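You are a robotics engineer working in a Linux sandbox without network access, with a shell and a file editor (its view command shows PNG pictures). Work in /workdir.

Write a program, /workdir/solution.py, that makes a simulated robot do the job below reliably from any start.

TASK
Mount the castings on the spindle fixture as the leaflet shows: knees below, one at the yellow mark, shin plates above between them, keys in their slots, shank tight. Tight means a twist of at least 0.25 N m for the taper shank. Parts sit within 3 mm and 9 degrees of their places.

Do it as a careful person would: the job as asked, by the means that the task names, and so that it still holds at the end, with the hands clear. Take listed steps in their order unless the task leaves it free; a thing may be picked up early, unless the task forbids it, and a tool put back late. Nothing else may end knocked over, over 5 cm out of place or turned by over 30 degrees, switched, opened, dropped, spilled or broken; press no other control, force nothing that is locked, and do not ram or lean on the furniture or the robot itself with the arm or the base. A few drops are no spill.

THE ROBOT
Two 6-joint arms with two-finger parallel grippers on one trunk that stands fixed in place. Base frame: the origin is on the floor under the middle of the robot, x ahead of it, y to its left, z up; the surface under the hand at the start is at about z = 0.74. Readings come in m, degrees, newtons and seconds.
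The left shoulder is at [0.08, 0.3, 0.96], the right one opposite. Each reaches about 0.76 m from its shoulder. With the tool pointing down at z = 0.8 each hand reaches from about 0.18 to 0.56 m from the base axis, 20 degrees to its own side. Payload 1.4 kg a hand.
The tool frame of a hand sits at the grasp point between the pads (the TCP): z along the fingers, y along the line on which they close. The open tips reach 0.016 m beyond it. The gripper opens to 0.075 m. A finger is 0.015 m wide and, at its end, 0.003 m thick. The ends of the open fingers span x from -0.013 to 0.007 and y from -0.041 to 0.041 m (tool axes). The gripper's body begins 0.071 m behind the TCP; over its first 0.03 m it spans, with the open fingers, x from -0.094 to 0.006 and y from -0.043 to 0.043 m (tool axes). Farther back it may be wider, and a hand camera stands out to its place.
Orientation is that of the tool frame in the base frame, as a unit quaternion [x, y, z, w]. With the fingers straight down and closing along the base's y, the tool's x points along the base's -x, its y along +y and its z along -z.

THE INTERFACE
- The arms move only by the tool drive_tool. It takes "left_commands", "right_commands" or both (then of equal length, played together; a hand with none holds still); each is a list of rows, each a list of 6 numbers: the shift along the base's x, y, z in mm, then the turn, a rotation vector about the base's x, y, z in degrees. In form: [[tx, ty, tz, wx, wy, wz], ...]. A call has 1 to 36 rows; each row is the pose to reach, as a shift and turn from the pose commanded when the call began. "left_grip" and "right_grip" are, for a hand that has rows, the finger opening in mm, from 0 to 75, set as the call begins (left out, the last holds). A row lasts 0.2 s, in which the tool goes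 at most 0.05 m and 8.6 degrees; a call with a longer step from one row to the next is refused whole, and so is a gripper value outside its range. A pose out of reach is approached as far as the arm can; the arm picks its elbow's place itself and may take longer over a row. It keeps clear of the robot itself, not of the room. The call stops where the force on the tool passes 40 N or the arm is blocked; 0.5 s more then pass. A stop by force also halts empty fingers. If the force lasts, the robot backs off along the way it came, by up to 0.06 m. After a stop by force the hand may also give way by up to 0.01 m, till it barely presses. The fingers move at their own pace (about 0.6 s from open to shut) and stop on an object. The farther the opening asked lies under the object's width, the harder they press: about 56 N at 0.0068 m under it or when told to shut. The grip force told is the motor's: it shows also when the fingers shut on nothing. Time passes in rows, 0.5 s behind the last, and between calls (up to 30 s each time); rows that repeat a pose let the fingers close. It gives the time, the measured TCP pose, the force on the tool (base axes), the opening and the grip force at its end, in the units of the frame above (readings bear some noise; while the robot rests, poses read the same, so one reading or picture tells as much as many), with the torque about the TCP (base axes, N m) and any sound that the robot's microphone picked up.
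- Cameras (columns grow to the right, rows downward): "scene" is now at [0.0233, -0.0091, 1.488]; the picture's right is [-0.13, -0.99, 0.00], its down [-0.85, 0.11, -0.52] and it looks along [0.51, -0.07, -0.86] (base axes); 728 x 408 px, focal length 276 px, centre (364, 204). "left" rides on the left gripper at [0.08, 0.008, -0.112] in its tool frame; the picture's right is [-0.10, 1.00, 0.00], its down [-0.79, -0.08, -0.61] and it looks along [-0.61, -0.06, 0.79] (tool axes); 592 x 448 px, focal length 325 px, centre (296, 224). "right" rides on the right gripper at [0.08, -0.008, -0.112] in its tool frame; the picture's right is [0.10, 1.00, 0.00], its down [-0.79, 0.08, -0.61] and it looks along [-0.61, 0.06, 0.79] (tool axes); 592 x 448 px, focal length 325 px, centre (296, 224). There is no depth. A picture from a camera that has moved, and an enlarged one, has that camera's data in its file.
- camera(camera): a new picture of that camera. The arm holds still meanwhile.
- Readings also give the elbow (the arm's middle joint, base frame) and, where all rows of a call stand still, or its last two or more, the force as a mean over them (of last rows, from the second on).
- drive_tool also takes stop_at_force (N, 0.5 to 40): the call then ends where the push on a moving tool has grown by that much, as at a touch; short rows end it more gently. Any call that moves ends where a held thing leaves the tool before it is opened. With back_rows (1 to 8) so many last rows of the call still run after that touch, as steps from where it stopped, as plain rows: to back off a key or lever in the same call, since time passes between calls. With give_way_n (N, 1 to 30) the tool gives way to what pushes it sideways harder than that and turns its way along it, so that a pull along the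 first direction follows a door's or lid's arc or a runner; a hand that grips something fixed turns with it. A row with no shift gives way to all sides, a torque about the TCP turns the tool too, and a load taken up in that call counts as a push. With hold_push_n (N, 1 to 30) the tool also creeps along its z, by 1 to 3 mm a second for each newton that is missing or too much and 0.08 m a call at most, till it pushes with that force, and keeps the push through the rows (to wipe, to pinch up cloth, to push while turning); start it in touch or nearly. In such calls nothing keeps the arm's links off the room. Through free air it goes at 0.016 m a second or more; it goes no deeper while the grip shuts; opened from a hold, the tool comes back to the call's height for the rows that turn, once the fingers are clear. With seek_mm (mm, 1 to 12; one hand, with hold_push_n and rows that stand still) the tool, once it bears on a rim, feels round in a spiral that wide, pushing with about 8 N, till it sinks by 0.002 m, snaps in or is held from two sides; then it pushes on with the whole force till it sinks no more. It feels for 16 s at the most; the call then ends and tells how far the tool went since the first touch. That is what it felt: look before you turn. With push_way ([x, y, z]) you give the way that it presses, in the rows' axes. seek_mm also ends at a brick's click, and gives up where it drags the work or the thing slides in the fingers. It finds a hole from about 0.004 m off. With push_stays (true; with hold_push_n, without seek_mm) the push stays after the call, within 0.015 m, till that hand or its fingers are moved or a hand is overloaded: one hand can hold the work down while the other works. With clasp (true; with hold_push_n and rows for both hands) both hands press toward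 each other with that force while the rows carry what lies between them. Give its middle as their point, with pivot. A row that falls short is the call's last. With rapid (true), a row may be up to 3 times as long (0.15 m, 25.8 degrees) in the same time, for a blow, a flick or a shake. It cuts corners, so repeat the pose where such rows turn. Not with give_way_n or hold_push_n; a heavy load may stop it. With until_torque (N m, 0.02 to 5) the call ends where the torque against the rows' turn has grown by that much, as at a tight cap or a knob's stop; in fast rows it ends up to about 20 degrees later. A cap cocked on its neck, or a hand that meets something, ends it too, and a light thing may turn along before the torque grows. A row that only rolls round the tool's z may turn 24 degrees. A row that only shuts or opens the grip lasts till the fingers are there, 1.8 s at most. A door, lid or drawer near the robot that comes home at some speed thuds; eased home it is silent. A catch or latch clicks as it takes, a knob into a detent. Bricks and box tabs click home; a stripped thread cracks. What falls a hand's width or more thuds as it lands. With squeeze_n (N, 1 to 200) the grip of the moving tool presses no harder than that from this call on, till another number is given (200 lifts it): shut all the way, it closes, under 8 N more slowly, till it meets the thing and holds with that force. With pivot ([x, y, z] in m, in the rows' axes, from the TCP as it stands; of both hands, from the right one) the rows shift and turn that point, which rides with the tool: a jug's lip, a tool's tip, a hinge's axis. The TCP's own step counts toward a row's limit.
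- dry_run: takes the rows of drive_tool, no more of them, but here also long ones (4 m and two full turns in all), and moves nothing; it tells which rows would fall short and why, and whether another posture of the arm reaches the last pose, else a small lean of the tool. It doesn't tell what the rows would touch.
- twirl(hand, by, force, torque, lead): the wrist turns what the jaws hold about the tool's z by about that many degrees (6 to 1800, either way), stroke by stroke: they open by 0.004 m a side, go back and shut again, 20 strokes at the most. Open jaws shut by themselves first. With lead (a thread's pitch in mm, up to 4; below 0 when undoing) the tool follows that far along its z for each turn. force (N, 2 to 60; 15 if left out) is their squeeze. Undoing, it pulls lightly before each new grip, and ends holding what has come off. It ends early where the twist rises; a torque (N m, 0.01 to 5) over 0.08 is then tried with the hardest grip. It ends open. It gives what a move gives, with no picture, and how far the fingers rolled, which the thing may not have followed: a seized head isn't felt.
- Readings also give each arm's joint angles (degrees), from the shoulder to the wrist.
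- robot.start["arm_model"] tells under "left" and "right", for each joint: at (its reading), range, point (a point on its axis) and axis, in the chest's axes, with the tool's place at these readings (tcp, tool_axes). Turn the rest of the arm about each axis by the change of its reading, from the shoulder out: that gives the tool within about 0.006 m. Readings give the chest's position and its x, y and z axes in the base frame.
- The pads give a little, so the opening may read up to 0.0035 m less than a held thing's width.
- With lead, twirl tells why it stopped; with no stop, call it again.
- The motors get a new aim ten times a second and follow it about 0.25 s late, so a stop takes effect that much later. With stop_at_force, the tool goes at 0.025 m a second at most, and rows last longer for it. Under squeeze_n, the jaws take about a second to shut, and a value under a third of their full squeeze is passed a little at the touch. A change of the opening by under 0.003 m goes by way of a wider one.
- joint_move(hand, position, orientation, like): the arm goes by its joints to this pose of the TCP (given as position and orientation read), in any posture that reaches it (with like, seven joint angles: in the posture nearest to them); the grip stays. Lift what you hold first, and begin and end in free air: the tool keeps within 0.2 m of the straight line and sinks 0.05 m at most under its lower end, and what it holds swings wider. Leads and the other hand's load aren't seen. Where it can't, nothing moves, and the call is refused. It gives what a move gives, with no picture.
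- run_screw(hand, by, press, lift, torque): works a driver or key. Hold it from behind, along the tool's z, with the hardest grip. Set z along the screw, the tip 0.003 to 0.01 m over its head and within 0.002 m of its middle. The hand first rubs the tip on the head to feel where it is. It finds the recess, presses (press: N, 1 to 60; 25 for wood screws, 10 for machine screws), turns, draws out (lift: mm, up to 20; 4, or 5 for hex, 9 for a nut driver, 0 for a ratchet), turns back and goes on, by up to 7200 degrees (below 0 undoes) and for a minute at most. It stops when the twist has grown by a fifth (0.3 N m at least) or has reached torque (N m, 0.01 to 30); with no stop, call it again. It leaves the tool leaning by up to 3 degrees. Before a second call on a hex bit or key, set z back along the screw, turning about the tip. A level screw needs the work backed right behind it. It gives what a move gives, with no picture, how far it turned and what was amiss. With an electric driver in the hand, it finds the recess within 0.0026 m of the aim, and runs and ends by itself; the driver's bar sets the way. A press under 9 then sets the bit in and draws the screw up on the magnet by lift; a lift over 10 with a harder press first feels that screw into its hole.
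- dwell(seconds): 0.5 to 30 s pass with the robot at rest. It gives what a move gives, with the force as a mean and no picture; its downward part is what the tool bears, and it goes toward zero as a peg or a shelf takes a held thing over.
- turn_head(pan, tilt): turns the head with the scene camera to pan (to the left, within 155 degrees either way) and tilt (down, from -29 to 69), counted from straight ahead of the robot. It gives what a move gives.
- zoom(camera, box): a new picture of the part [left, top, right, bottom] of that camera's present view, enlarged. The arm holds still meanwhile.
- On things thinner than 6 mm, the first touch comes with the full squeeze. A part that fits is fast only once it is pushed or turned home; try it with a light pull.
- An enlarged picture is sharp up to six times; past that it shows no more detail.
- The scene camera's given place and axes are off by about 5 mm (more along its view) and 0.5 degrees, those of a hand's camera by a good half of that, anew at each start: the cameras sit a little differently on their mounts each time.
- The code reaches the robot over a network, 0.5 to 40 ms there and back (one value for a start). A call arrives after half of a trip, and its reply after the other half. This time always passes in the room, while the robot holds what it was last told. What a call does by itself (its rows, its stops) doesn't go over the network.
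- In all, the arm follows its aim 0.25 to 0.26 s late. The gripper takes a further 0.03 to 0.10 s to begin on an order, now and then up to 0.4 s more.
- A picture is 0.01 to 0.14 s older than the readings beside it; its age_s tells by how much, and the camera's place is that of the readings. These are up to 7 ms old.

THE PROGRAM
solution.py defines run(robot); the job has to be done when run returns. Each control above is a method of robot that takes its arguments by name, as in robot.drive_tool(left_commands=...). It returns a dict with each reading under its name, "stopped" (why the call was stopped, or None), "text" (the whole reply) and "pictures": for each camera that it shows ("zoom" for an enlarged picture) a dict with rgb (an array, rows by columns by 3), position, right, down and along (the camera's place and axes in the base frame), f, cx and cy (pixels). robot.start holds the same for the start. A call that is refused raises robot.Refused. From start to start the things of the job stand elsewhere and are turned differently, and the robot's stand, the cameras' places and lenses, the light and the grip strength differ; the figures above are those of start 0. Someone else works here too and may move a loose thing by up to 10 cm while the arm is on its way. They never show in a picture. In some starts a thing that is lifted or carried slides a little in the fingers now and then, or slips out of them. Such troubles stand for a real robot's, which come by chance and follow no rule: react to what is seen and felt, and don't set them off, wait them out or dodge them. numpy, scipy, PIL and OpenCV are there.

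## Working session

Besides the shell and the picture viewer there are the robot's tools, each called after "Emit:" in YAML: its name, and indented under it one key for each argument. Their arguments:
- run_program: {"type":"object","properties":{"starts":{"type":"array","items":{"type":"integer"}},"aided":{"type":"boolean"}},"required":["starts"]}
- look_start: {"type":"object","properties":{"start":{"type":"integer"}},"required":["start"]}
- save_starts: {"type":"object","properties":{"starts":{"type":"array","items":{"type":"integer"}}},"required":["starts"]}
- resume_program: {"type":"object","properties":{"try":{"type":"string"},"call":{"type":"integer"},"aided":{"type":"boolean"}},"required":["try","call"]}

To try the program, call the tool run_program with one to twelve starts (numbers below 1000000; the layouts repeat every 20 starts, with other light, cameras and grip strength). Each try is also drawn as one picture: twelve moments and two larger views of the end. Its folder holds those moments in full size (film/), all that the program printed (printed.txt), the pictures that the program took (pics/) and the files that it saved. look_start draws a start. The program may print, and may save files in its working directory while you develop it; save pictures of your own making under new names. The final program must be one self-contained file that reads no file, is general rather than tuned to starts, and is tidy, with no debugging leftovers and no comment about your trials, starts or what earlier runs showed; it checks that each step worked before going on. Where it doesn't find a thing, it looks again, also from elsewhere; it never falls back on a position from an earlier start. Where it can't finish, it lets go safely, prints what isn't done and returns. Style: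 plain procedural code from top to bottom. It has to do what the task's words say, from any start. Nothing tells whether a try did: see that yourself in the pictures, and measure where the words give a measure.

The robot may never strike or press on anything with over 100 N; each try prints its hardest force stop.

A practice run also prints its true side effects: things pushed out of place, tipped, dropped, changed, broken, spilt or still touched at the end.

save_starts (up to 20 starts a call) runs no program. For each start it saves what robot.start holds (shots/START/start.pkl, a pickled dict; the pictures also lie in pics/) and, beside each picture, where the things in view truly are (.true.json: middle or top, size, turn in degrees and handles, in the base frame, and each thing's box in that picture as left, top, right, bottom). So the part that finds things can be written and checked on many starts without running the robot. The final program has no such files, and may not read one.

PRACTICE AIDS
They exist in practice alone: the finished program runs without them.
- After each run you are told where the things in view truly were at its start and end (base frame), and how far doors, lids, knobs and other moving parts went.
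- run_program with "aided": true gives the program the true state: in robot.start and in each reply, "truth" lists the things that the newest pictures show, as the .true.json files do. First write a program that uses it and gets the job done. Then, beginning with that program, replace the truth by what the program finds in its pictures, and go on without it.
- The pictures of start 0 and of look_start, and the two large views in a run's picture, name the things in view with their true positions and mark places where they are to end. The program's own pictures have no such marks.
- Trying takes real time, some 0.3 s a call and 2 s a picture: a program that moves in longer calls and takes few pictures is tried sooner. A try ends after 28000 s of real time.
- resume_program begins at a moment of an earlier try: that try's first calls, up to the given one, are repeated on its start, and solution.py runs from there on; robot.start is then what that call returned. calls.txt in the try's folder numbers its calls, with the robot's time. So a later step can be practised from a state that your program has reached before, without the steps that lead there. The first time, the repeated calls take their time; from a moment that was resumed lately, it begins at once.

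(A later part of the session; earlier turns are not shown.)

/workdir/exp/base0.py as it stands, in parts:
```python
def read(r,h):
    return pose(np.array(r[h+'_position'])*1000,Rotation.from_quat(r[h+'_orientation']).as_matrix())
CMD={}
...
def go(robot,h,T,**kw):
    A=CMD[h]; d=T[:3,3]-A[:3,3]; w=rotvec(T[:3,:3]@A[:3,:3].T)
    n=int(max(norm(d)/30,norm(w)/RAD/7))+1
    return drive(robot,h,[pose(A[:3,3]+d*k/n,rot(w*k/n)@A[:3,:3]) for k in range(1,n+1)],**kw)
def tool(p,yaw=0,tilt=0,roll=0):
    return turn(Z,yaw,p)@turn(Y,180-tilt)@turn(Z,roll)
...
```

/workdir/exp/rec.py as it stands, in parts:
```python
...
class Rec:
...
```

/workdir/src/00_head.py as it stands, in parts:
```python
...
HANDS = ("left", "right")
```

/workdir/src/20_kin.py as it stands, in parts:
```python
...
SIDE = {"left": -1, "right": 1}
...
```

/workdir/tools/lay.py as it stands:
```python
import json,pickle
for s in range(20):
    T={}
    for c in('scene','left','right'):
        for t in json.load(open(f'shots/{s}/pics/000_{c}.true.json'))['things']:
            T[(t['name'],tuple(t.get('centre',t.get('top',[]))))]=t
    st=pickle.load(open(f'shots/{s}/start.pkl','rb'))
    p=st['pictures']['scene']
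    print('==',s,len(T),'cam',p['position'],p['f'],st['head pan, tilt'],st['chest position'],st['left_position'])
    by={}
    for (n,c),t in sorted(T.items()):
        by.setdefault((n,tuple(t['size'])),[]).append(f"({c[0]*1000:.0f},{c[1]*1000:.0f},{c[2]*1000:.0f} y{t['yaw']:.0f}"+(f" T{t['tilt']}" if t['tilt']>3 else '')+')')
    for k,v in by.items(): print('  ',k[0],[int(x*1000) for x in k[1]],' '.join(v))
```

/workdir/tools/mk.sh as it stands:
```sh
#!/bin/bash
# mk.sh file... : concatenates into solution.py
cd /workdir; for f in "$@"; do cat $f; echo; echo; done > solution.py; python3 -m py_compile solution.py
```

```bash
cd /workdir; cat src/50*; cat tmp/cast.py tmp/grip.py; cat exp/rec.py exp/base0.py tools/dev.py
```

```text
# ---------------------------------------------------------------- matching shapes to pictures

def project(view, points):
    c = apply(inv(view["T"]), points)
    return view["centre"] + view["f"] * c[..., :2] / np.maximum(c[..., 2:], 1)


def inside(view, pixels, margin=3):
    return ((pixels > margin) & (pixels < np.array(view["rgb"].shape[1::-1]) - 1 - margin)).all(-1)


def hidden(eye, points, things):
    """Which points lie behind one of the things, each a shape and its pose."""
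    out = np.zeros(len(points), bool)
    for shape, T in things:
        e = apply(inv(T), eye)
        rays, to_middle = (points - eye) @ T[:3, :3], shape["middle"] - e
        reach = norm(rays)
        ahead = np.clip(rays @ to_middle / reach, 0, reach)
        near = np.flatnonzero(~out & (norm(rays * (ahead / reach)[:, None] - to_middle) < shape["radius"]))
        if len(near):
            faces = shape["faces"] - e
            cones = np.linalg.inv(faces[(faces[:, 0] * shape["normal"]).sum(1) < -0.01]).astype("f4")
            rays = (rays * (1 - 0.7 / reach)[:, None])[near].astype("f4")
            a, b, c = (rays @ cones[:, :, k].T for k in range(3))
            out[near] = ((np.minimum(np.minimum(a, b), c) > 1e-4) & (a + b + c > 1)).any(1)
    return out


def outline(view, things, others=(), most=700):
    """Points and directions of those edges of the things that show in the view."""
    eye, points, ways = view["T"][:3, 3], [], []
    for shape, T in things:
        rays = apply(inv(T), eye) - shape["points"]
        one, other = np.einsum("ij,ij->i", rays, shape["one"]) > 0, np.einsum("ij,ij->i", rays, shape["other"]) > 0
        shows = (one != other) | (shape["sharp"] & one)
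        points.append(apply(T, shape["points"][shows]))
        ways.append(shape["way"][shows] @ T[:3, :3].T)
    points, ways = np.concatenate(points), np.concatenate(ways)
    keep = np.flatnonzero(inside(view, project(view, points)) & (abs((unit(points - eye) * ways).sum(1)) < 0.97))
    keep = np.random.default_rng(0).permutation(keep)[:most * 2]
    keep = keep[~hidden(eye, points[keep], [*things, *others])][:most]
    return points[keep], ways[keep]


def across(view, points, ways):
    """Pixels of edge points, and the unit normals of their edges in the picture."""
    pixels = project(view, points)
    return pixels, unit(project(view, points + 0.1 * ways) - pixels)[..., ::-1] * (1, -1)


def reduced(view, level):
    """The view at half its size for each level, with its gradients."""
    if level not in view["levels"]:
        rgb = np.sqrt(view["rgb"].astype("f4") + 10) * 21
        for _ in range(level):
            rgb = cv2.pyrDown(rgb)
        rgb = cv2.GaussianBlur(rgb, (0, 0), 0.5 if level else 0.9)
        gx, gy = cv2.Scharr(rgb, -1, 1, 0) / 32, cv2.Scharr(rgb, -1, 0, 1) / 32
        best = (gx ** 2 + gy ** 2).argmax(2)[..., None]
        slope = np.concatenate([np.take_along_axis(g, best, 2) for g in (gx, gy)], 2)
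        view["levels"][level] = dict(rgb=rgb, slope=slope, f=view["f"] / 2 ** level, centre=view["centre"] / 2 ** level)
    view["levels"][level]["T"] = view["T"]
    return view["levels"][level]


def level_for(view, point, mm_a_pixel):
    return int(np.clip(np.round(np.log2(mm_a_pixel * view["f"] / norm(point - view["T"][:3, 3]))), 0, 3))


def edge_offsets(view, pixels, normals, span):
    """How far along each normal the picture has edges, and how clear these are."""
    steps = np.arange(-span - 3, span + 4)
    at = (pixels[:, None] + normals[:, None] * steps[:, None]).astype("f4")
    tangent = (normals[:, None, ::-1] * (1.5, -1.5)).astype("f4")
    g = sum(cv2.remap(view["slope"], at + k * tangent, None, cv2.INTER_LINEAR) for k in (-1, 0, 1)) / 3
    m = abs((g * normals[:, None]).sum(2))
    left, mid, right = m[:, 2:-4], m[:, 3:-3], m[:, 4:-2]
    rise = np.maximum(mid - np.minimum(m[:, :-6], m[:, 6:]) - 0.3, 0)
    peak = (mid > left) & (mid >= right) & (mid > 0.92 * norm(g[:, 3:-3]))
    offsets = steps[3:-3] + peak * 0.5 * (right - left) / np.maximum(2 * mid - left - right, 1e-6)
    return offsets, peak * rise / (rise + 0.8)


def moved(D, things):
    return [(shape, D @ T) for shape, T in things]


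def about(centre, change):
    """The motion that shifts the centre by change[:3] and turns about it by change[3:]."""
    R = rot(change[3:])
    return pose(centre + change[:3] - R @ centre, R)


def spread(side, up, lean, twist):
    return np.diag([side, side, up, lean * RAD, lean * RAD, twist * RAD])


def align(views, things, doubt, others=(), centre=None, scales=(0.8, 0.35, 0.15)):
    """Moves the things as one, within the doubt, until their edges lie on those of the views.

    Gives the motion, the share of the edges that were found, and how firmly they fix the motion."""
    centre = apply(things[-1][1], things[-1][0]["middle"]) if centre is None else centre
    amount, share, firm = np.zeros(doubt.shape[1]), 0.0, np.zeros((6, 6))
    for scale in scales:
        change, found = doubt @ amount, []
        for full in views:
            view = reduced(full, level_for(full, centre, scale))
            points, ways = outline(view, moved(about(centre, change), things), others)
            if len(points) > 8:
                pixels, normals = across(view, points, ways)
                pull = np.stack([((project(view, points + 0.01 * e) - pixels) * normals).sum(1) * 100 for e in (X, Y, Z)], 1)
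                trust = 1 / (0.3 ** 2 + (0.12 * norm(pull)) ** 2) / max(len(points) / 40, 4)
                found.append((np.c_[pull, np.cross(points - centre - change[:3], pull)], trust,
                              *edge_offsets(view, pixels, normals, 5)))
        if not found:
            return np.eye(4), 0.0, np.zeros((6, 6))
        J, trust, offsets, clear = map(np.concatenate, zip(*found))
        A, first = J @ doubt, amount
        for width in (2.5, 2.0, 1.6, 1.3, 1.0, 1.0, 0.8, 0.8, 0.8):
            votes = clear * np.exp(-0.5 * ((offsets - (A @ (amount - first))[:, None]) / width) ** 2)
            total = votes.sum(1) + 1e-9
            weight = trust * total / (total + 0.15)
            aim = (votes * offsets).sum(1) / total + A @ first
            amount = np.linalg.solve((A.T * weight) @ A + np.eye(len(amount)), A.T @ (weight * aim))
        share = (clear * np.exp(-0.5 * ((offsets - (A @ (amount - first))[:, None]) / 1.3) ** 2)).max(1).mean()
        firm = (J.T * weight) @ J
    return about(centre, doubt @ amount), share, firm


def edge_maps(view):
    """For eight directions, how near each pixel is to an edge of that direction."""
    if "maps" not in view:
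        gx, gy = view["slope"][..., 0], view["slope"][..., 1]
        size = np.hypot(gx, gy)
        rise = np.maximum(size - 0.7 * cv2.morphologyEx(size, cv2.MORPH_OPEN, np.ones((5, 5))) - 0.3, 0)
        clear = (cv2.Canny((gx * 20).astype("i2"), (gy * 20).astype("i2"), 12, 24, L2gradient=True) > 0) * rise / (rise + 1.2)
        angle = np.arctan2(gy, gx) * 8 / np.pi
        maps = []
        for k in range(8):
            ridge = (clear * (abs((angle - k + 4) % 8 - 4) < 0.95)).astype("f4")
            rings = [cv2.dilate(ridge, cv2.getStructuringElement(cv2.MORPH_ELLIPSE, (n, n))) for n in (3, 5)]
            maps.append(0.2 * ridge + 0.4 * rings[0] + 0.4 * rings[1])
        view["maps"] = np.pad(maps, ((0, 0), (1, 1), (1, 1)))
    return view["maps"]


def edge_scores(view, points, ways, shifts):
    """The share of the edge points that the view shows, for each of the shifts in space."""
    maps = edge_maps(view)
    pixels, normals = across(view, points, ways)
    k = np.round(np.arctan2(normals[:, 1], normals[:, 0]) * 8 / np.pi).astype(int) % 8
    p, s = apply(inv(view["T"]), points).astype("f4"), (shifts @ view["T"][:3, :3]).astype("f4")
    depth = np.maximum(p[:, 2] + s[:, 2:], 1) / np.float32(view["f"])
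    u, v = (np.clip((p[:, i] + s[:, i:i + 1]) / depth + np.float32(view["centre"][i] + 1.5), 0, maps.shape[2 - i] - 1).astype("i4")
            for i in (0, 1))
    return maps[k, v, u].mean(1)


def grid(reach, step, axes=(X, Y)):
    k = np.arange(-int(reach / step), int(reach / step) + 1) * step
    shifts = np.stack(np.meshgrid(k, k), -1).reshape(-1, 2)
    return shifts[norm(shifts) <= reach] @ np.array(axes)


def search(full, things, reach, others=(), level=False, scale=0.8):
    """The shift, across the view or level, that best lays the things on the view's edges, and its score."""
    centre = apply(things[-1][1], things[-1][0]["middle"])
    view = reduced(full, level_for(full, centre, scale))
    points, ways = outline(view, things, others, 250)
    if len(points) < 12:
        return np.eye(4), 0.0
    ray = centre - view["T"][:3, 3]
    right = unit(np.cross(view["T"][:3, 1], ray))
    shifts = grid(reach, 1.3 * norm(ray) / view["f"], (X, Y) if level else (right, np.cross(unit(ray), right)))
    scores = edge_scores(view, points, ways, shifts)
    best = np.argmax(scores * (1 - 0.12 * (norm(shifts) / reach) ** 2))
    return pose(shifts[best]), scores[best]
exec(open('/workdir/tools/pfit.py').read())
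from scipy.interpolate import CubicSpline
V=views(4); W=views(6); K=views(7)
def stem(top,kz,r=5,c=1.5,kr=1.6,kl=8.7):
    return [lathe([(0,0),(r-c,0),(r,c),*top],20),apply(turn(X,90,(0,0,kz)),lathe([(0,-kl),(kr,-kl),(kr,kl),(0,kl)],12))]
def knee(xa=-18.5,z0=32,z1=48,x2=-7,zt=59.5,x3=9,xp=20,z4=50,z5=39,R0=24.5,R1=24.8,R2=24.5,R3=24,R4=24,R5=24,R6=24,w0=13,w1=20,w2=24,w=25.2,w3=24,w4=21,n1=5,n2=7.3,n3=8,n4=11,g0=1.5,g1=2.5,e1=.05,e2=.25,e3=.75,f1=.05,f2=.25,f3=.7,t0=.5,t1=.6,kz=18.3,sn=2.75):
    s=np.array([0,.12,.4,.7,1,1.25,1.5,1.75,2,2.25,2.5,sn,3,3.25,3.5,3.75,4,4.4,4.8,5])
    inner=np.c_[np.interp(s,range(6),[xa,xa,x2,x3,xp,xp]),np.interp(s,range(6),[z0,z1,zt,zt,z4,z5])]-(0,42)
    thick=CubicSpline([-120,-80,-40,0,35,70,100],[R0,R1,R2,R3,R4,R5,R6])(np.arctan2(*inner.T)/RAD)-norm(inner); thick[0]*=t0; thick[-1]*=t1
    ws=[w0,w1,w2]+[w]*15+[w3,w4]; ns=[0]*12+[n1]+[n2]*5+[n3,n4]; gs=np.interp(s,[0,.4,1,2],[0,g0*.5,g0,g1]); rings=[]
    for p,t,b,n,g in zip(inner,thick,ws,ns,gs):
        drop=np.r_[np.multiply(t,(f3,f2,f1)) if n else np.multiply(g,(1,.9,.5)),0,np.multiply(t,(e1,e2,e3,1,1))]
        x,z=(p+unit(p)*(t-drop)[:,None]).T
        rings.append(np.c_[x,n+(b-n)*np.array([0,.08,.25,.55,.78,.93,1,1,0]),z+42])
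    ends=[np.where([1,0,1],r[-1],r) for r in (rings[0],rings[-1])]
    f=loft([ends[0],*rings,ends[1]])[:,::-1]; f=f[(f[...,1]>0).any(1)]
    return [f,(f*(1,-1,1))[:,::-1],*stem([(5,60)],kz)]
par=defaults(knee); sig={k:.08 if k[0] in 'eft' or k=='sn' else 1.0 for k in par}; sig['R3']=.01
sh=solid(knee(),.8)
T0=turn(Z,-7,(548,263,748)); cup=solid([lathe([(12,0),(12,15),(5.5,15),(5.5,0)])],2)
obs=[init(v,sh,T0,25,spread(6,6,3,3)) for v in (W[19],W[25],V[55],K[6],V[58],W[31])]
for o in obs: o['others']=[(cup,o['T'])]; o['doubt']=spread(6,6,1.5,2)
o=init(K[8],sh,T0,25); G=inv(rd(K[8]['state'],'left'))@o['T']
o=init(K[32],sh,rd(K[32]['state'],'left')@G,10,spread(5,5,8,8)); G=inv(rd(K[32]['state'],'left'))@o['T']; obs.append(o)
exec(open('tmp/grip.py').read().split('V=views')[0].split('\n',1)[1])
g=lambda w: solid(hand(w=w,x0=-8,xa=8,xb=7,x2=-28),3)
for i in (12,14,16,19,21,26,28,31):
    v=K[i]; T=rd(v['state'],'left')@G; o=init(v,sh,T,35,spread(8,8,6,6)); o=init(v,sh,o['T'],3,spread(8,8,6,6),others=[(g(25.5),o['T']@inv(G)),(g(0.1),rd(v['state'],'right'))]); obs.append(o)
for k in range(3): par2,sh=pfit(knee,par if k<2 else par2,sig,obs,verbose=k==2,scales=(.8,.6,.5,.35,.35,.25,.15))
print(sh['corners'].min(0),sh['corners'].max(0))
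ims=[draw(o['v'],[(sh,o['T'])],o['others'],crop=1.1,size=380) for o in [obs[i] for i in(0,1,3,6,7,8,12,13)]]
def shin(x=-.5,r0=13.4,r1=14.2,r2=15.9,r3=19.7,r4=23.5,r5=25.7,r6=27.4,r7=28.7,r8=29.5,r9=29.5,r10=28.8,r11=27.5,r12=25.8,r13=23.9,r14=22.2,r15=20.7,r16=19.5,r17=18.8,r18=18.6,zb=39,rim=2,d=1.2,kz=18.3,rb=7,zc=28):
    r=np.array([r0,r1,r2,r3,r4,r5,r6,r7,r8,r9,r10,r11,r12,r13,r14,r15,r16,r17,r18]); r=np.r_[r,r[-2:0:-1]]; a=np.arange(36)*10*RAD
    edge=np.c_[r*np.cos(a)+x,r*np.sin(a)]; inn=edge-rim*unit(np.roll(edge,-1,0)-np.roll(edge,1,0))[:,::-1]*(1,-1)
    return [loft([np.c_[p,np.full(36,z)] for p,z in((edge*0,zb),(edge,zb),(edge,44),(inn,44),(inn,44-d),(inn*0,44-d))]),*stem([(5,zc),(rb,zb)],kz)]
par=defaults(shin); sh=solid(shin(),.8); T0=turn(Z,-7,(468,260,748))
obs=[init(v,sh,T0,25,spread(6,6,3,3)) for v in (V[54],V[62],V[48],V[57],W[21],V[50],V[69])]+[init(V[49],sh,turn(Z,1,(471,175,748)),25)]
for o in obs: o['others']=[(cup,o['T'])]; o['doubt']=spread(6,6,2,2)
for k in range(2): par,sh=pfit(shin,par,{k:.3 if k[1:].isdigit() else 1 for k in par if k not in('r9','kz')},obs,verbose=k)
print(sh['corners'].min(0),sh['corners'].max(0))
ims+=[draw(o['v'],[(sh,o['T'])],o['others'],crop=1.1,size=380) for o in obs[:3]]
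def bush(a=9.5,b=12,s=2.2,zs=28,ro=6.3,ri=5.4,c=1):
    def half(r):
        t=np.linspace(1,-1,7)*np.arccos(s/r); return np.c_[r*np.cos(t),-r*np.sin(t)]
    out=np.array([(s,-b),(a,-b),(a,-4),(a,0),(a,4),(a,b),(s,b)])
    def ring(p,z):
        p=np.c_[p[[0,*range(7),6]],[min(z,zs)]+[z]*7+[min(z,zs)]]; return np.r_[p,p*(-1,-1,1)]
    return [loft([ring(out*0,0),ring(out,0),ring(out,zs),ring(out,34),ring(half(ro),34),ring(half(ro),zs),ring(half(ro),10),ring(out*0,10)])]
B=views((5,17)); B1=views((5,1)); ids=[i for i in B if isinstance(i,int)][73:79]; cases=[]
for j,(x,y,a) in enumerate(((331,119,-111),(386,132,103),(356,317,-159))): cases+=[(B[i],turn(Z,a+90,(x,y,740))) for i in ids[2*j:2*j+1]]
cases+=[(B1[173],turn(Z,72+90,(369,384,740))),(V[16],turn(Z,77+90,(470,17,740))),(V[16],turn(Z,-26+90,(552,-37,740))),(V[68],turn(Z,-26+90,(552,-37,740)))]
ims+=auto(bush,cases[4:5]+cases[:3]+cases[5:],['ri','c'],.5,reach=25,show=3,size=380)
def tray(a=80,b=128,h=8,r=12,ch=23,ri=5.6,px=40,py=85,x0=0):
    return [box((-a+x0,-b,0),(a+x0,b,h))]+[lathe([(r+1,h),(r,h),(r,ch),(ri,ch),(ri,h)],24)+(i*px,j*py,0) for i in(-1,1) for j in(-1,0,1)]
T0=turn(Z,2,(511,176.5,740))
ims+=auto(tray,[(V[69],T0),(V['left'],T0),(W[21],T0),(V[62],T0),(W[19],T0)],['px','py','ri'],3,reach=25,show=2,size=380,step=2,minshare=.1)
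sheet(ims,4)
exec(open('/workdir/tools/pfit.py').read())
def hand(w=37.5,xa=6.7,xb=4.0,x0=-5.5,x2=-26,x3=-48,x4=-68,x5=-92,z2=-8,z3=-30,z4=-42,z5=-52,z6=-67,t0=2.7,t2=7,t3=17,t4=22,t5=26,r0=-71,r1=-86,ra=5,ry=43,mr=28.5,mz=-140,bz=-107,bx=-93,by=17,k=12,kx=-10,kz=-61):
    fr=lambda z: xa+(xb-xa)*(16-z)/83
    st=[(z6,x5,t5),(z5,x5,t5),(z4,x4,t4),(z3,x3,t3),(z2,x2,t2),(16,x0,t0)]
    rings=[[(fr(z),w+t,z),(x,w+t,z),(x,w,z),(fr(z),w,z)] for z,x,t in st]
    f=loft([[np.mean(rings[0],0)]*4,*rings,[np.mean(rings[-1],0)]*4])
    return [f,(f*(1,-1,1))[:,::-1],box((-88-ra,-ry,r1),(ra,ry,r0)),lathe([(0,mz),(mr,mz),(mr,r1)],24)-(44,0,0),box((bx,-by,bz),(-70,by,r1+1)),box((kx,-w-1,z6),(xb,k,kz))]
V=views(6); sh=solid(hand(),1.2); par=defaults(hand)
obs=[init(V[i],sh,rd(V[i]['state'],'right'),30,spread(6,6,3,3)) for i in (4,8,13,11,6)]
W=views((5,17)); obs+=[init(W[i],sh,rd(W[i]['state'],'right'),30,spread(6,6,3,3)) for i in (213,215)]
own=[]
for s in range(20):
    st=pickle.load(open(f'shots/{s}/start.pkl','rb'))
    for h in HANDS:
        v=mkview(st['pictures'][h]); T=rd(st,h); o=init(v,sh,T,10,spread(3,3,.3,.3)); o['mask']=lambda px: px[:,1]<350; o['R']=T; own.append(o)
for k in range(3):
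    par,sh=pfit(hand,par,{k:3 for k in par if k not in('w','xa')},obs+own[:12],step=1.2,scales=(1.2,.8,.5,.5,.35),verbose=k==2)
sheet([draw(dict(o['v'],rgb=(255*(o['v']['rgb']/255.)**.6).astype('u1')),[(sh,o['T'])],crop=1.0,size=500) for o in obs[:4]+own[:2]],3)

import pickle, time as _time
np.set_printoptions(precision=2,suppress=True,linewidth=170)
class Rec:
    def __init__(s,robot):
        s.r=robot; s.start=robot.start; s.Refused=robot.Refused; s.f=open('log.pkl','wb'); s.n=0; s.put('start',{},robot.start,0)
    def put(s,name,kw,out,dt):
        o=dict(out); o['pictures']={k:{a:b for a,b in v.items() if a!='rgb'} for k,v in out.get('pictures',{}).items()}
        pickle.dump((s.n,name,kw,o,dt),s.f); s.f.flush()
    def __getattr__(s,name):
        def call(**kw):
            t=_time.time(); s.n+=1; out=getattr(s.r,name)(**kw); s.put(name,kw,out,_time.time()-t); return out
        return call

def read(r,h):
    return pose(np.array(r[h+'_position'])*1000,Rotation.from_quat(r[h+'_orientation']).as_matrix())
CMD={}
def rows(h,Ts):
    return [np.r_[T[:3,3]-CMD[h][:3,3],rotvec(T[:3,:3]@CMD[h][:3,:3].T)/RAD].tolist() for T in Ts]
def drive(robot,h,Ts,**kw):
    r=robot.drive_tool(**{h+'_commands':rows(h,Ts)},**kw); CMD[h]=Ts[-1]
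    if r['stopped'] or 'out of reach' in r['text']: print('STOP',r['stopped']); CMD[h]=read(r,h)
    return r
def go(robot,h,T,**kw):
    A=CMD[h]; d=T[:3,3]-A[:3,3]; w=rotvec(T[:3,:3]@A[:3,:3].T)
    n=int(max(norm(d)/30,norm(w)/RAD/7))+1
    return drive(robot,h,[pose(A[:3,3]+d*k/n,rot(w*k/n)@A[:3,:3]) for k in range(1,n+1)],**kw)
def tool(p,yaw=0,tilt=0,roll=0):
    return turn(Z,yaw,p)@turn(Y,180-tilt)@turn(Z,roll)
def campose(p):
    return pose(np.array(p['position'])*1000,Rotation.from_matrix(np.array([p['right'],p['down'],p['along']]).T).as_matrix())
def zoom_at(robot,r,h,P,size):
    p=robot.start['pictures'][h]
    C=campose(p) if h=='scene' else read(r,h)@inv(read(robot.start,h))@campose(p)
    c=apply(inv(C),P); u=p['cx']+p['f']*c[0]/c[2]; v=p['cy']+p['f']*c[1]/c[2]; H,W=p['rgb'].shape[:2]
    s=np.clip(p['f']*size/2/c[2],H/12,H/2); w=s*W/H
    u=np.clip(u,w,W-w); v=np.clip(v,s,H-s)
    return robot.zoom(camera=h,box=[u-w,v-s,u+w,v+s])
import os
os.environ['OPENBLAS_NUM_THREADS']='1'
import glob,pickle,sys,os,time
os.chdir('/workdir')
for f in sorted(glob.glob('src/*.py')): exec(compile(open(f).read(),f,'exec'))
np.set_printoptions(precision=2,suppress=True,linewidth=170)
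def rundir(n): return glob.glob(f'runs/{n:03d}_*')[0] if isinstance(n,int) else glob.glob('runs/%03d_start%d'%n)[0]
def loadlog(n):
    d=rundir(n); f=open(d+'/log.pkl','rb'); L=[]
    try:
        while 1: L.append(pickle.load(f))
    except Exception: pass
    files=sorted([x for x in glob.glob(d+'/pics/*.png')],key=lambda x:int(os.path.basename(x).split('_')[0]))
    first=int(os.path.basename(files[0]).split('_')[0]) if L[0][3]['pictures'] else -1
    for k,p in L[0][3]['pictures'].items(): p['file']=d+f'/pics/{first:03d}_{k}.png'
    files=[x for x in files if int(os.path.basename(x).split('_')[0])!=first]
    for e in L[1:]:
        for k,p in e[3]['pictures'].items(): p['file']=files.pop(0) if files else None
    return L
def mkview(p):
    return dict(rgb=cv2.imread(p['file'])[:,:,::-1].copy() if 'rgb' not in p else p['rgb'],f=p['f'],centre=np.array([p['cx'],p['cy']])-0.5,levels={},
       T=pose(np.array(p['position'])*1000,Rotation.from_matrix(np.array([p['right'],p['down'],p['along']]).T).as_matrix()))
def rd(r,h): return pose(np.array(r[h+'_position'])*1000,Rotation.from_quat(r[h+'_orientation']).as_matrix())
def views(n):
    V={}
    for k,name,kw,r,dt in loadlog(n):
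        if 'left_position' in r: state=r; hist=(hist if k else [])+[r]
        for c,p in r['pictures'].items():
            v=mkview(p); v['reply']=r; v['state']=state; v['hist']=hist; v['call']=k; v['cam']=kw.get('camera',c); i=int(os.path.basename(p['file']).split('_')[0]); V[i if k else c]=v
    return V
def draw(v,things,others=(),crop=None,size=440,col=(0,255,0),text=None):
    P,W=outline(v,things,others,3000); px=project(v,P); im=v['rgb'][:,:,::-1]
    if crop and len(px):
        c=(px.min(0)+px.max(0))/2; h=(px.max(0)-px.min(0)).max()/2*crop; s=size/2/h
        im=cv2.warpAffine(im,np.array([[s,0,size/2-s*c[0]],[0,s,size/2-s*c[1]]]),(size,size),flags=cv2.INTER_CUBIC); px=(px-c)*s+size/2
    im=im.copy()
    for u,w in px.round().astype(int):
        if 0<=w<im.shape[0] and 0<=u<im.shape[1]: im[w,u]=col
    if text: cv2.putText(im,text,(3,14),0,0.5,(0,255,255),1)
    return im
def sheet(ims,cols,out='tmp/a.png'):
    H=max(i.shape[0] for i in ims);W=max(i.shape[1] for i in ims);cols=min(cols,len(ims));rows=(len(ims)+cols-1)//cols
    M=np.zeros((rows*H,cols*W,3),np.uint8)
    for k,i in enumerate(ims): M[(k//cols)*H:(k//cols)*H+i.shape[0],(k%cols)*W:(k%cols)*W+i.shape[1]]=i
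    cv2.imwrite(out,M)
def back(v,px,z):
    d=v['T'][:3,:3]@np.r_[(np.array(px)-v['centre'])/v['f'],1]; o=v['T'][:3,3]; return o+d*(z-o[2])/d[2]
```

View /workdir/start0/pics/000_scene.png

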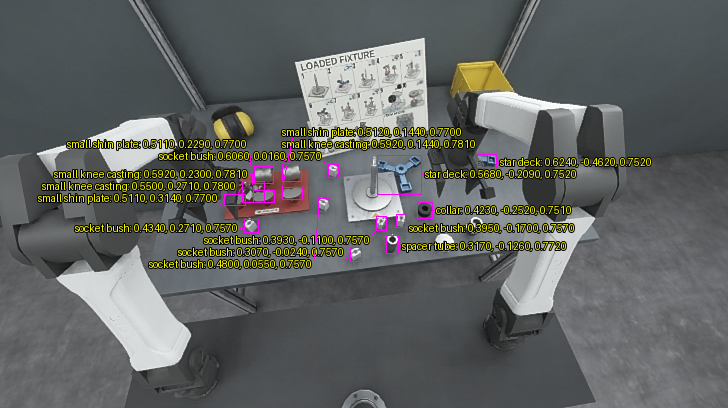

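```bash
cd /workdir; python3 tools/lay.py; cat tools/pfit.py tmp/t2.py
```

```text
== 0 16 cam [ 0.0233 -0.0091  1.488 ] 276.3 [-7.5, 58.8] [0.0, 0.0001, 0.96] [0.3976, 0.3013, 0.8826]
   collar [42, 42, 22] (423,-252,751 y-154)
   small knee casting [51, 49, 66] (550,271,780 y-33 T161) (592,144,781 y-83) (592,230,781 y-89)
   small shin plate [59, 37, 44] (511,229,770 y-80) (511,314,770 y-99) (512,144,770 y-83)
   socket bush [24, 19, 34] (307,-24,757 y-69) (393,-110,757 y143) (395,-170,757 y162) (434,271,757 y-43) (480,55,757 y52) (606,16,757 y54)
   spacer tube [28, 28, 65] (317,-126,772 y-148)
   star deck [159, 137, 25] (568,-209,752 y-88) (624,-462,752 y99)
== 1 16 cam [ 0.0191 -0.0087  1.484 ] 259.0 [-7.7, 62.2] [-0.0001, 0.0, 0.96] [0.3983, 0.2996, 0.8826]
   collar [42, 42, 22] (366,-298,751 y-24)
   small knee casting [51, 49, 66] (616,451,781 y-96) (624,280,781 y-80) (632,352,781 y-95)
   small shin plate [59, 37, 44] (536,447,770 y-96) (540,362,770 y-88) (543,277,770 y-80)
   socket bush [24, 19, 34] (301,203,757 y49) (347,116,757 y82) (369,384,757 y72) (377,17,757 y-122) (401,465,757 y98) (420,375,757 y64)
   spacer tube [28, 28, 65] (643,94,772 y-169)
   star deck [159, 137, 25] (482,-109,752 y-100) (626,-354,752 y-22)
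== 2 16 cam [ 0.0175 -0.0182  1.4842] 317.6 [-16.0, 61.9] [0.0001, 0.0001, 0.96] [0.3975, 0.3001, 0.883]
   rack flange [54, 54, 11] (387,-394,745 y-29)
   small knee casting [51, 49, 66] (599,193,770 y-69 T77) (637,95,781 y-83) (637,265,781 y-99)
   small shin plate [59, 37, 44] (556,179,770 y-80) (557,95,770 y-83) (557,265,770 y-99)
   socket bush [24, 19, 34] (364,-12,757 y127) (383,-220,757 y99) (391,198,757 y155) (406,255,757 y101) (471,176,757 y-132) (759,165,757 y-177)
   spacer tube [28, 28, 65] (376,-118,772 y-50)
   star deck [159, 137, 25] (547,-297,752 y-31) (555,-504,752 y3)
== 3 16 cam [0.028  0.0046 1.4927] 286.1 [3.5, 55.0] [-0.0001, -0.0001, 0.9599] [0.3969, 0.303, 0.8822]
   collar [42, 42, 22] (377,-120,751 y34)
   small knee casting [51, 49, 66] (585,310,781 y-91) (585,395,781 y-99) (586,225,781 y-83)
   small shin plate [59, 37, 44] (493,200,770 y-153) (504,394,770 y-99) (505,309,770 y-91)
   socket bush [24, 19, 34] (313,105,757 y24) (333,-18,757 y-84) (338,30,757 y-114) (353,150,757 y164) (601,38,757 y180) (736,272,757 y-166)
   spacer tube [28, 28, 65] (652,-250,772 y131)
   star deck [159, 137, 25] (524,-187,752 y2) (600,-405,752 y-146)
== 4 16 cam [0.0098 0.0162 1.4775] 250.1 [16.2, 68.1] [-0.0001, -0.0, 0.9599] [0.3982, 0.3009, 0.8824]
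   collar [42, 42, 22] (384,-208,751 y81)
   rack flange [54, 54, 11] (366,-318,745 y-103)
   small knee casting [51, 49, 66] (566,331,781 y-87) (578,501,781 y-103)
   small shin plate [59, 37, 44] (486,337,770 y-87) (492,422,770 y-95) (498,507,770 y-103)
   socket bush [24, 19, 34] (315,161,757 y-54) (334,357,757 y-37) (338,226,757 y147) (382,57,757 y-53) (440,251,757 y64) (541,249,757 y48)
   spacer tube [28, 28, 65] (620,184,772 y-144)
   star deck [159, 137, 25] (561,-109,752 y113) (600,-381,752 y38)
== 5 16 cam [ 0.0267 -0.0032  1.4912] 250.5 [-2.5, 56.2] [0.0001, -0.0, 0.9601] [0.3978, 0.3001, 0.8829]
   rack flange [54, 54, 11] (298,-412,745 y96)
   small knee casting [51, 49, 66] (455,7,781 y-18 T163) (564,110,781 y-98) (575,195,781 y-106)
   small shin plate [59, 37, 44] (474,37,770 y-110) (484,120,770 y-98) (495,205,770 y-106)
   socket bush [24, 19, 34] (275,339,757 y156) (318,-52,757 y11) (321,83,757 y-122) (339,-166,757 y-129) (348,-110,757 y-92) (373,369,757 y46)
   spacer tube [28, 28, 65] (260,-167,772 y139)
   star deck [159, 137, 25] (495,-459,752 y-180) (503,-275,752 y-23)
== 6 16 cam [ 0.0329 -0.0026  1.4989] 292.3 [-1.9, 50.3] [-0.0001, -0.0001, 0.96] [0.3979, 0.3021, 0.8835]
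   collar [42, 42, 22] (356,-422,751 y-173)
   small knee casting [51, 49, 66] (577,357,781 y-92) (588,273,781 y-84) (598,188,781 y-76)
   small shin plate [59, 37, 44] (498,348,770 y-92) (508,263,770 y-84) (518,178,770 y-76)
   socket bush [24, 19, 34] (300,89,757 y159) (311,37,757 y177) (368,179,757 y-107) (373,331,757 y-179) (419,282,757 y130) (569,49,757 y-103)
   spacer tube [28, 28, 65] (464,-305,772 y-174)
   star deck [159, 137, 25] (502,-536,752 y33) (603,-284,752 y-119)
== 7 16 cam [ 3.1100e-02 -9.0000e-04  1.4964e+00] 275.2 [-0.7, 52.2] [-0.0001, 0.0, 0.9601] [0.3987, 0.2997, 0.8828]
   collar [42, 42, 22] (472,-521,751 y-20)
   small knee casting [51, 49, 66] (579,268,781 y-95) (585,183,781 y-87) (604,108,781 y-38 T5)
   small shin plate [59, 37, 44] (499,263,770 y-95) (505,178,770 y-87) (526,73,770 y95)
   socket bush [24, 19, 34] (357,79,757 y-83) (380,-103,757 y-26) (385,162,757 y-157) (414,-142,757 y176) (416,207,757 y-31) (435,-41,757 y-31)
   spacer tube [28, 28, 65] (499,-45,772 y24)
   star deck [159, 137, 25] (622,-542,752 y-11) (651,-331,752 y-7)
== 8 16 cam [ 2.4000e-02 -1.0000e-03  1.4882e+00] 326.9 [-0.9, 58.6] [-0.0, 0.0001, 0.9601] [0.3978, 0.2999, 0.8824]
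   collar [42, 42, 22] (378,-110,751 y155)
   small knee casting [51, 49, 66] (534,189,781 y-93) (549,273,781 y-101) (564,357,781 y-109)
   small shin plate [59, 37, 44] (455,203,770 y-93) (465,361,770 y158) (470,287,770 y-101)
   socket bush [24, 19, 34] (307,85,757 y121) (354,388,757 y38) (371,34,757 y34) (428,497,757 y-18) (615,81,757 y-121) (638,-15,757 y-110)
   spacer tube [28, 28, 65] (585,-100,772 y176)
   star deck [159, 137, 25] (416,-455,752 y174) (551,-250,752 y-101)
== 9 16 cam [ 0.0195 -0.0192  1.4864] 291.8 [-16.3, 60.1] [-0.0001, 0.0, 0.96] [0.3972, 0.2994, 0.8823]
   collar [42, 42, 22] (339,-254,751 y-103)
   small knee casting [51, 49, 66] (634,91,781 y-88) (641,176,781 y-96) (649,261,781 y-104)
   small shin plate [59, 37, 44] (554,98,770 y-88) (561,182,770 y-96) (572,291,770 y65)
   socket bush [24, 19, 34] (349,65,757 y68) (350,263,757 y-11) (394,114,757 y167) (450,216,757 y-33) (480,170,757 y-88) (481,286,757 y-150)
   spacer tube [28, 28, 65] (605,-6,772 y169)
   star deck [159, 137, 25] (484,-276,752 y0) (494,-520,752 y55)
== 10 16 cam [ 0.0282 -0.0161  1.495 ] 315.0 [-12.2, 53.3] [-0.0, -0.0001, 0.9601] [0.3993, 0.2996, 0.8828]
   collar [42, 42, 22] (310,-356,751 y-126)
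   small knee casting [51, 49, 66] (601,65,781 y-88) (608,150,781 y-96) (615,235,781 y-104)
   small shin plate [59, 37, 44] (521,71,770 y-88) (528,156,770 y-96) (535,241,770 y-104)
   socket bush [24, 19, 34] (336,-24,757 y10) (383,265,757 y-61) (386,-40,757 y-35) (409,143,757 y178) (431,374,757 y-130) (648,-15,757 y65)
   spacer tube [28, 28, 65] (299,-200,772 y-88)
   star deck [159, 137, 25] (475,-261,752 y-123) (486,-491,752 y70)
== 11 16 cam [0.0315 0.0099 1.4979] 297.6 [7.3, 51.1] [0.0, 0.0001, 0.96] [0.3928, 0.3022, 0.889]
   collar [42, 42, 22] (373,-349,751 y109)
   rack flange [54, 54, 11] (357,-430,745 y164)
   small knee casting [51, 49, 66] (646,148,781 y-87) (651,233,781 y-95) (657,318,781 y-103)
   small shin plate [59, 37, 44] (547,137,770 y32) (571,238,770 y-95) (576,323,770 y-103)
   socket bush [24, 19, 34] (352,343,757 y-75) (360,44,757 y37) (409,121,757 y-50) (463,152,757 y-133) (521,56,757 y1)
   spacer tube [28, 28, 65] (439,-118,772 y121)
   star deck [159, 137, 25] (541,-481,752 y26) (607,-239,752 y156)
== 12 16 cam [ 0.0251 -0.0089  1.4899] 251.3 [-7.1, 57.2] [0.0001, -0.0001, 0.9599] [0.3977, 0.2986, 0.8834]
   collar [42, 42, 22] (370,-398,751 y-97)
   small knee casting [51, 49, 66] (581,459,781 y-96) (585,374,781 y-88) (589,288,781 y-80)
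   small shin plate [59, 37, 44] (487,379,770 y16) (501,455,770 y-96) (508,285,770 y-80)
   socket bush [24, 19, 34] (321,443,757 y0) (332,249,757 y-3) (336,120,757 y161) (385,319,757 y119) (401,-44,757 y-160) (642,78,757 y-65)
   spacer tube [28, 28, 65] (597,112,772 y68)
   star deck [159, 137, 25] (502,-427,752 y-13) (532,-125,752 y-113)
== 13 16 cam [0.0177 0.0086 1.4826] 249.9 [7.7, 63.4] [-0.0002, 0.0, 0.96] [0.3929, 0.3005, 0.8897]
   collar [42, 42, 22] (403,-344,751 y9)
   small knee casting [51, 49, 66] (583,328,780 y12 T149) (614,188,781 y-87) (620,273,781 y-76)
   small shin plate [59, 37, 44] (534,194,770 y-87) (540,279,770 y-95) (547,364,770 y-103)
   socket bush [24, 19, 34] (315,202,757 y-117) (316,141,757 y10) (322,403,757 y-123) (354,26,757 y0) (402,146,757 y51) (539,504,757 y-63)
   spacer tube [28, 28, 65] (629,27,772 y49)
   star deck [159, 137, 25] (513,-160,752 y-109) (583,-485,752 y70)
== 14 16 cam [ 1.3800e-02 -1.2000e-03  1.4788e+00] 254.2 [-1.2, 66.8] [0.0, 0.0001, 0.9599] [0.397, 0.2998, 0.8827]
   collar [42, 42, 22] (373,-263,751 y14)
   small knee casting [51, 49, 66] (584,407,781 y-81) (611,326,781 y-73) (638,245,781 y-65)
   small shin plate [59, 37, 44] (508,382,770 y-81) (535,301,770 y-73) (561,220,770 y-65)
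   socket bush [24, 19, 34] (311,81,757 y67) (317,277,757 y36) (331,397,757 y64) (384,462,757 y16) (389,161,757 y-51) (508,132,757 y-161)
   spacer tube [28, 28, 65] (270,-143,772 y-57)
   star deck [159, 137, 25] (575,-132,752 y-104) (592,-418,752 y-149)
== 15 16 cam [ 0.0237 -0.0142  1.4893] 320.7 [-11.5, 57.7] [0.0001, -0.0002, 0.9601] [0.3981, 0.2998, 0.8821]
   collar [42, 42, 22] (350,-66,751 y76)
   small knee casting [51, 49, 66] (594,390,781 y-86) (613,307,781 y-78) (765,322,759 y132 T64)
   small shin plate [59, 37, 44] (516,372,770 y-86) (535,289,770 y-78) (554,206,770 y-70)
   socket bush [24, 19, 34] (307,208,757 y-76) (327,53,757 y49) (333,258,757 y6) (368,171,757 y-1) (431,385,757 y70) (546,127,757 y93)
   spacer tube [28, 28, 65] (404,-132,772 y-113)
   star deck [159, 137, 25] (492,-466,752 y42) (557,-183,752 y-143)
== 16 16 cam [0.0292 0.0026 1.4941] 261.7 [2.0, 53.9] [-0.0001, -0.0, 0.96] [0.3986, 0.2977, 0.8822]
   collar [42, 42, 22] (343,-31,751 y21)
   small knee casting [51, 49, 66] (576,292,781 y-97) (579,207,781 y-89) (610,81,767 y171 T58)
   small shin plate [59, 37, 44] (496,289,770 y-97) (497,95,770 y39) (498,204,770 y-89)
   socket bush [24, 19, 34] (371,85,757 y92) (373,175,757 y-175) (390,36,757 y6) (415,246,757 y-137) (425,119,757 y117) (747,170,757 y100)
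   spacer tube [28, 28, 65] (381,-351,772 y56)
   star deck [159, 137, 25] (536,-215,752 y-109) (580,-481,752 y-153)
== 17 16 cam [0.011  0.0053 1.4769] 259.2 [5.3, 68.8] [-0.0, 0.0, 0.9601] [0.3973, 0.3021, 0.8828]
   collar [42, 42, 22] (301,-307,751 y-14)
   small knee casting [51, 49, 66] (548,263,781 y-97) (551,178,781 y-89) (554,93,781 y-81)
   small shin plate [59, 37, 44] (468,260,770 y-97) (471,175,770 y-89) (474,90,770 y-81)
   socket bush [24, 19, 34] (303,359,757 y-44) (331,119,757 y-111) (356,317,757 y-159) (386,132,757 y103) (470,17,757 y77) (552,-37,757 y-26)
   spacer tube [28, 28, 65] (314,-185,772 y127)
   star deck [159, 137, 25] (466,-274,752 y108) (530,-535,752 y52)
== 18 16 cam [0.0263 0.0061 1.4909] 276.1 [4.8, 56.4] [-0.0001, 0.0001, 0.9601] [0.4004, 0.3036, 0.8817]
   collar [42, 42, 22] (448,-450,751 y149)
   small knee casting [51, 49, 66] (642,276,781 y-98) (644,190,781 y-90) (646,105,781 y-82)
   small shin plate [59, 37, 44] (547,266,770 y-33) (564,188,770 y-90) (566,103,770 y-82)
   socket bush [24, 19, 34] (316,292,757 y97) (338,112,757 y-170) (354,-76,757 y-65) (366,255,757 y61) (434,64,757 y-151) (518,21,757 y-5)
   spacer tube [28, 28, 65] (398,-254,772 y-76)
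   star deck [159, 137, 25] (600,-314,752 y54) (610,-531,752 y93)
== 19 16 cam [ 0.0283 -0.0072  1.4934] 312.9 [-5.5, 54.5] [0.0001, -0.0001, 0.9601] [0.3976, 0.2997, 0.8827]
   collar [42, 42, 22] (406,-357,751 y130)
   small knee casting [51, 49, 66] (573,89,781 y-85) (576,174,781 y-93) (578,259,781 y-101)
   small shin plate [59, 37, 44] (488,275,770 y60) (493,91,770 y-85) (495,176,770 y-93)
   socket bush [24, 19, 34] (330,-122,757 y-5) (336,-25,757 y-160) (375,26,757 y-150) (396,366,757 y-32) (398,-55,757 y-133) (411,176,757 y79)
   spacer tube [28, 28, 65] (653,-157,772 y132)
   star deck [159, 137, 25] (536,-311,752 y-93) (578,-550,752 y115)
# parametric shape fitting (development only)
exec(open('/workdir/tools/dev.py').read())
from scipy.spatial import cKDTree
def bary(faces,P):
    # for points on edges: (face, corner weights)
    a=faces.reshape(-1,3); b=np.roll(faces,-1,1).reshape(-1,3); d=b-a; L=(d*d).sum(1)+1e-12
    t=np.clip((P@d.T-(a*d).sum(1))/L,0,1)
    D2=(P*P).sum(1)[:,None]-2*(P@a.T)-2*t*(P@d.T)+(a*a).sum(1)+2*t*(a*d).sum(1)+t*t*L
    k=D2.argmin(1); return k,t[np.arange(len(P)),k]
def pfit(build,par,sig,obs,scales=(0.8,0.5,0.35,0.25,0.15,0.15),step=0.8,verbose=True,reg=None):
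    # obs: list of dict(v=view,T=pose,doubt=6x6,others=[]); par: dict; sig: dict of prior sigmas
    names=list(sig); p0=np.array([par[n] for n in names],float); s=np.array([sig[n] for n in names]); p=p0.copy(); m=len(p)
    mk=lambda p: np.concatenate(build(**{**par,**dict(zip(names,p))}))
    for o in obs: o['a']=np.zeros(6); o['T0']=o['T']
    for scale in scales:
        F=mk(p); sh=solid([F],step); dF=np.array([(mk(p+e*s*1e-3)-F)*1e3 for e in np.eye(m)]); rowsJ=[]
        for i,o in enumerate(obs):
            c=o.setdefault('c',apply(o['T0'],sh['middle'])); view=reduced(o['v'],level_for(o['v'],c,scale))
            P,W=outline(view,[(sh,o['T'])],o.get('others',()),900)
            if 'mask' in o: k=o['mask'](project(o['v'],P)); P,W=P[k],W[k]
            if len(P)<10: continue
            px,n=across(view,P,W); pull=np.stack([((project(view,P+0.01*e)-px)*n).sum(1)*100 for e in (X,Y,Z)],1)
            k,t=bary(F,apply(inv(o['T']),P)); dP=dF.reshape(m,-1,3)[:,k]*(1-t)[:,None]+np.roll(dF,-1,2).reshape(m,-1,3)[:,k]*t[:,None]
            J=np.zeros((len(P),m+6*len(obs))); J[:,:m]=np.einsum('mnk,nk->nm',dP@o['T'][:3,:3].T,pull)
            J[:,m+6*i:m+6*i+6]=np.c_[pull,np.cross(P-c-(o['doubt']@o['a'])[:3],pull)]@o['doubt']
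            rowsJ.append((J,1/(0.3**2+(0.12*norm(pull))**2)/5,*edge_offsets(view,px,n,5),np.full(len(P),i)))
        A,trust,off,clear,idx=map(np.concatenate,zip(*rowsJ)); x=x0=np.r_[(p-p0)/s,np.concatenate([o['a'] for o in obs])]
        for w in (2.5,2,1.6,1.3,1,1,.8,.8):
            votes=clear*np.exp(-.5*((off-(A@(x-x0))[:,None])/w)**2); tot=votes.sum(1)+1e-9; wt=trust*tot/(tot+.15)
            H=(A.T*wt)@A+np.eye(len(x)); x=np.linalg.solve(H,A.T@(wt*((votes*off).sum(1)/tot+A@x0)))
        p=p0+x[:m]*s
        for i,o in enumerate(obs): o['a']=x[m+6*i:m+6*i+6]; o['T']=about(o['c'],o['doubt']@o['a'])@o['T0']; o['share']=votes.max(1)[idx==i].mean() if (idx==i).any() else 0
    sd=np.sqrt(np.diag(np.linalg.inv(H)))[:m]*s
    for o in obs: o.pop('c')
    if verbose: print(' '.join(f'{n}={a:.2f}({b:.2f})' for n,a,b in zip(names,p,sd)),'| share',np.array([o['share'] for o in obs]))
    return {**par,**dict(zip(names,p))},solid([mk(p)],step)
def init(v,sh,T,reach=15,doubt=spread(6,6,3,3),others=()):
    D,s=search(v,[(sh,T)],reach,others); T=D@T
    D,s,_=align([v],[(sh,T)],doubt,others,scales=(1.2,0.8,0.5))
    return dict(v=v,T=D@T,doubt=doubt,others=others)
import inspect
def defaults(f): return {k:v.default for k,v in inspect.signature(f).parameters.items()}
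def auto(f,cases,fixed,sig=1.0,reach=20,doubt=spread(6,6,2,3),minshare=.25,show=2,step=0.8,size=400):
    par=defaults(f); sh=solid(f(),step)
    obs=[init(v,sh,T,reach,doubt) for v,T in cases]
    for k in range(2):
        par,sh=pfit(f,par,{k:sig for k in par if k not in fixed},obs,verbose=k,step=step); obs=[o for o in obs if o['share']>minshare]
    return [draw(o['v'],[(sh,o['T'])],crop=1.1,size=size) for o in obs[:show]]
exec(open('/workdir/tools/pfit.py').read())
out=pickle.load(open('tmp/cal.pkl','rb'))
def jac(h,q):
    Ls=links(h,q); s=SIDE[h]; ax=np.array([L[:3,:3]@a for L,a in zip(Ls,(Z*s,Y,Y,Y,X*s,Z*s))]); P=np.array([L[:3,3] for L in Ls])
    J=np.c_[np.cross(ax,P[6]-P[:6]),ax].T
    com=[P[0],(P[1]+P[2])/2,(P[2]+P[3])/2,apply(Ls[3],(0,0,55)),P[4],apply(Ls[5],(5,0,75))]; m=[0,1.4,1.0,.47,.4,.7]
    tau=np.array([sum(m[k]*9.81e-3*np.cross(ax[j],com[k]-P[j])@-Z for k in range(j,6)) for j in range(6)])
    return J,tau
for n,data in out.items():
  for h in HANDS:
    D=[d for d in data if d['h']==h and d['s']>.42]
    for model in ('off','off grav','off grav dir','off grav sgn'):
        A=[];b=[];W=np.r_[1,1,1,[1/.3/RAD]*3]
        for d in D:
            J,tau=jac(h,d['qs'][-1]); R=d['R'][:3,:3]; 
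            play=np.zeros(6)
            for a,c in zip(d['qs'][:-1],d['qs'][1:]): play=np.clip(play-(c-a),-.3*RAD,.3*RAD)
            lever=d['R'][:3,3]-d['C0'][:3,3]
            cols=[J*RAD*2,np.r_[R*3,np.zeros((3,3))],np.r_[np.cross(R.T,lever).T,R]*.3*RAD,np.r_[np.diag([6,6,2]),np.zeros((3,3))]]
            if 'grav' in model: cols.append(J*tau*RAD*np.array([0,.3,.3,1,1,1]))
            if 'dir' in model: cols.append(J*play/.3)
            if 'sgn' in model: cols.append(J*np.tanh(tau/.05)*RAD)
            A.append(np.hstack(cols)*W[:,None]); b.append(np.r_[d['err'][:3],d['err'][3:]*RAD]*W)
        A=np.vstack(A);b=np.concatenate(b);w=np.ones(len(b))
        for it in range(5):
            x=np.linalg.solve((A.T*w)@A+np.eye(A.shape[1]),A.T@(w*b)); r=b-A@x; w=np.repeat(1/(1+(r.reshape(-1,6)**2).mean(1)),6)
        r=r.reshape(-1,6)/W; r[:,3:]/=RAD
        print(n,h,len(D),model,'med',np.median(abs(r),0)*1.48,'off',x[:6]*2,'mnt',x[6:9]*3,'ex',x[15:])
```

```bash
cd /workdir; cat > exp/e6.py <<'E'
def run(robot):
    robot=Rec(robot); r=robot.start
    for h in HANDS: CMD[h]=read(r,h)
    robot.turn_head(pan=0,tilt=58)
    for h in HANDS:
        s=-SIDE[h]
        go(robot,h,tool((380,s*330,1010),s*5,25))
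        go(robot,h,tool((170,s*620,1000),s*72,20))
    p=robot.camera(camera='scene')['pictures']['scene']
    k=1200/p['f']
    for j in (-1,0):
        for i in (-1.5,-.5,.5):
            robot.zoom(camera='scene',box=[364+i*728/k,204+j*408/k,364+(i+1)*728/k,204+(j+1)*408/k])
E
tools/mk.sh src/00* src/10* src/20* exp/rec.py exp/base0.py exp/e6.py
```

```text
(no output)
```

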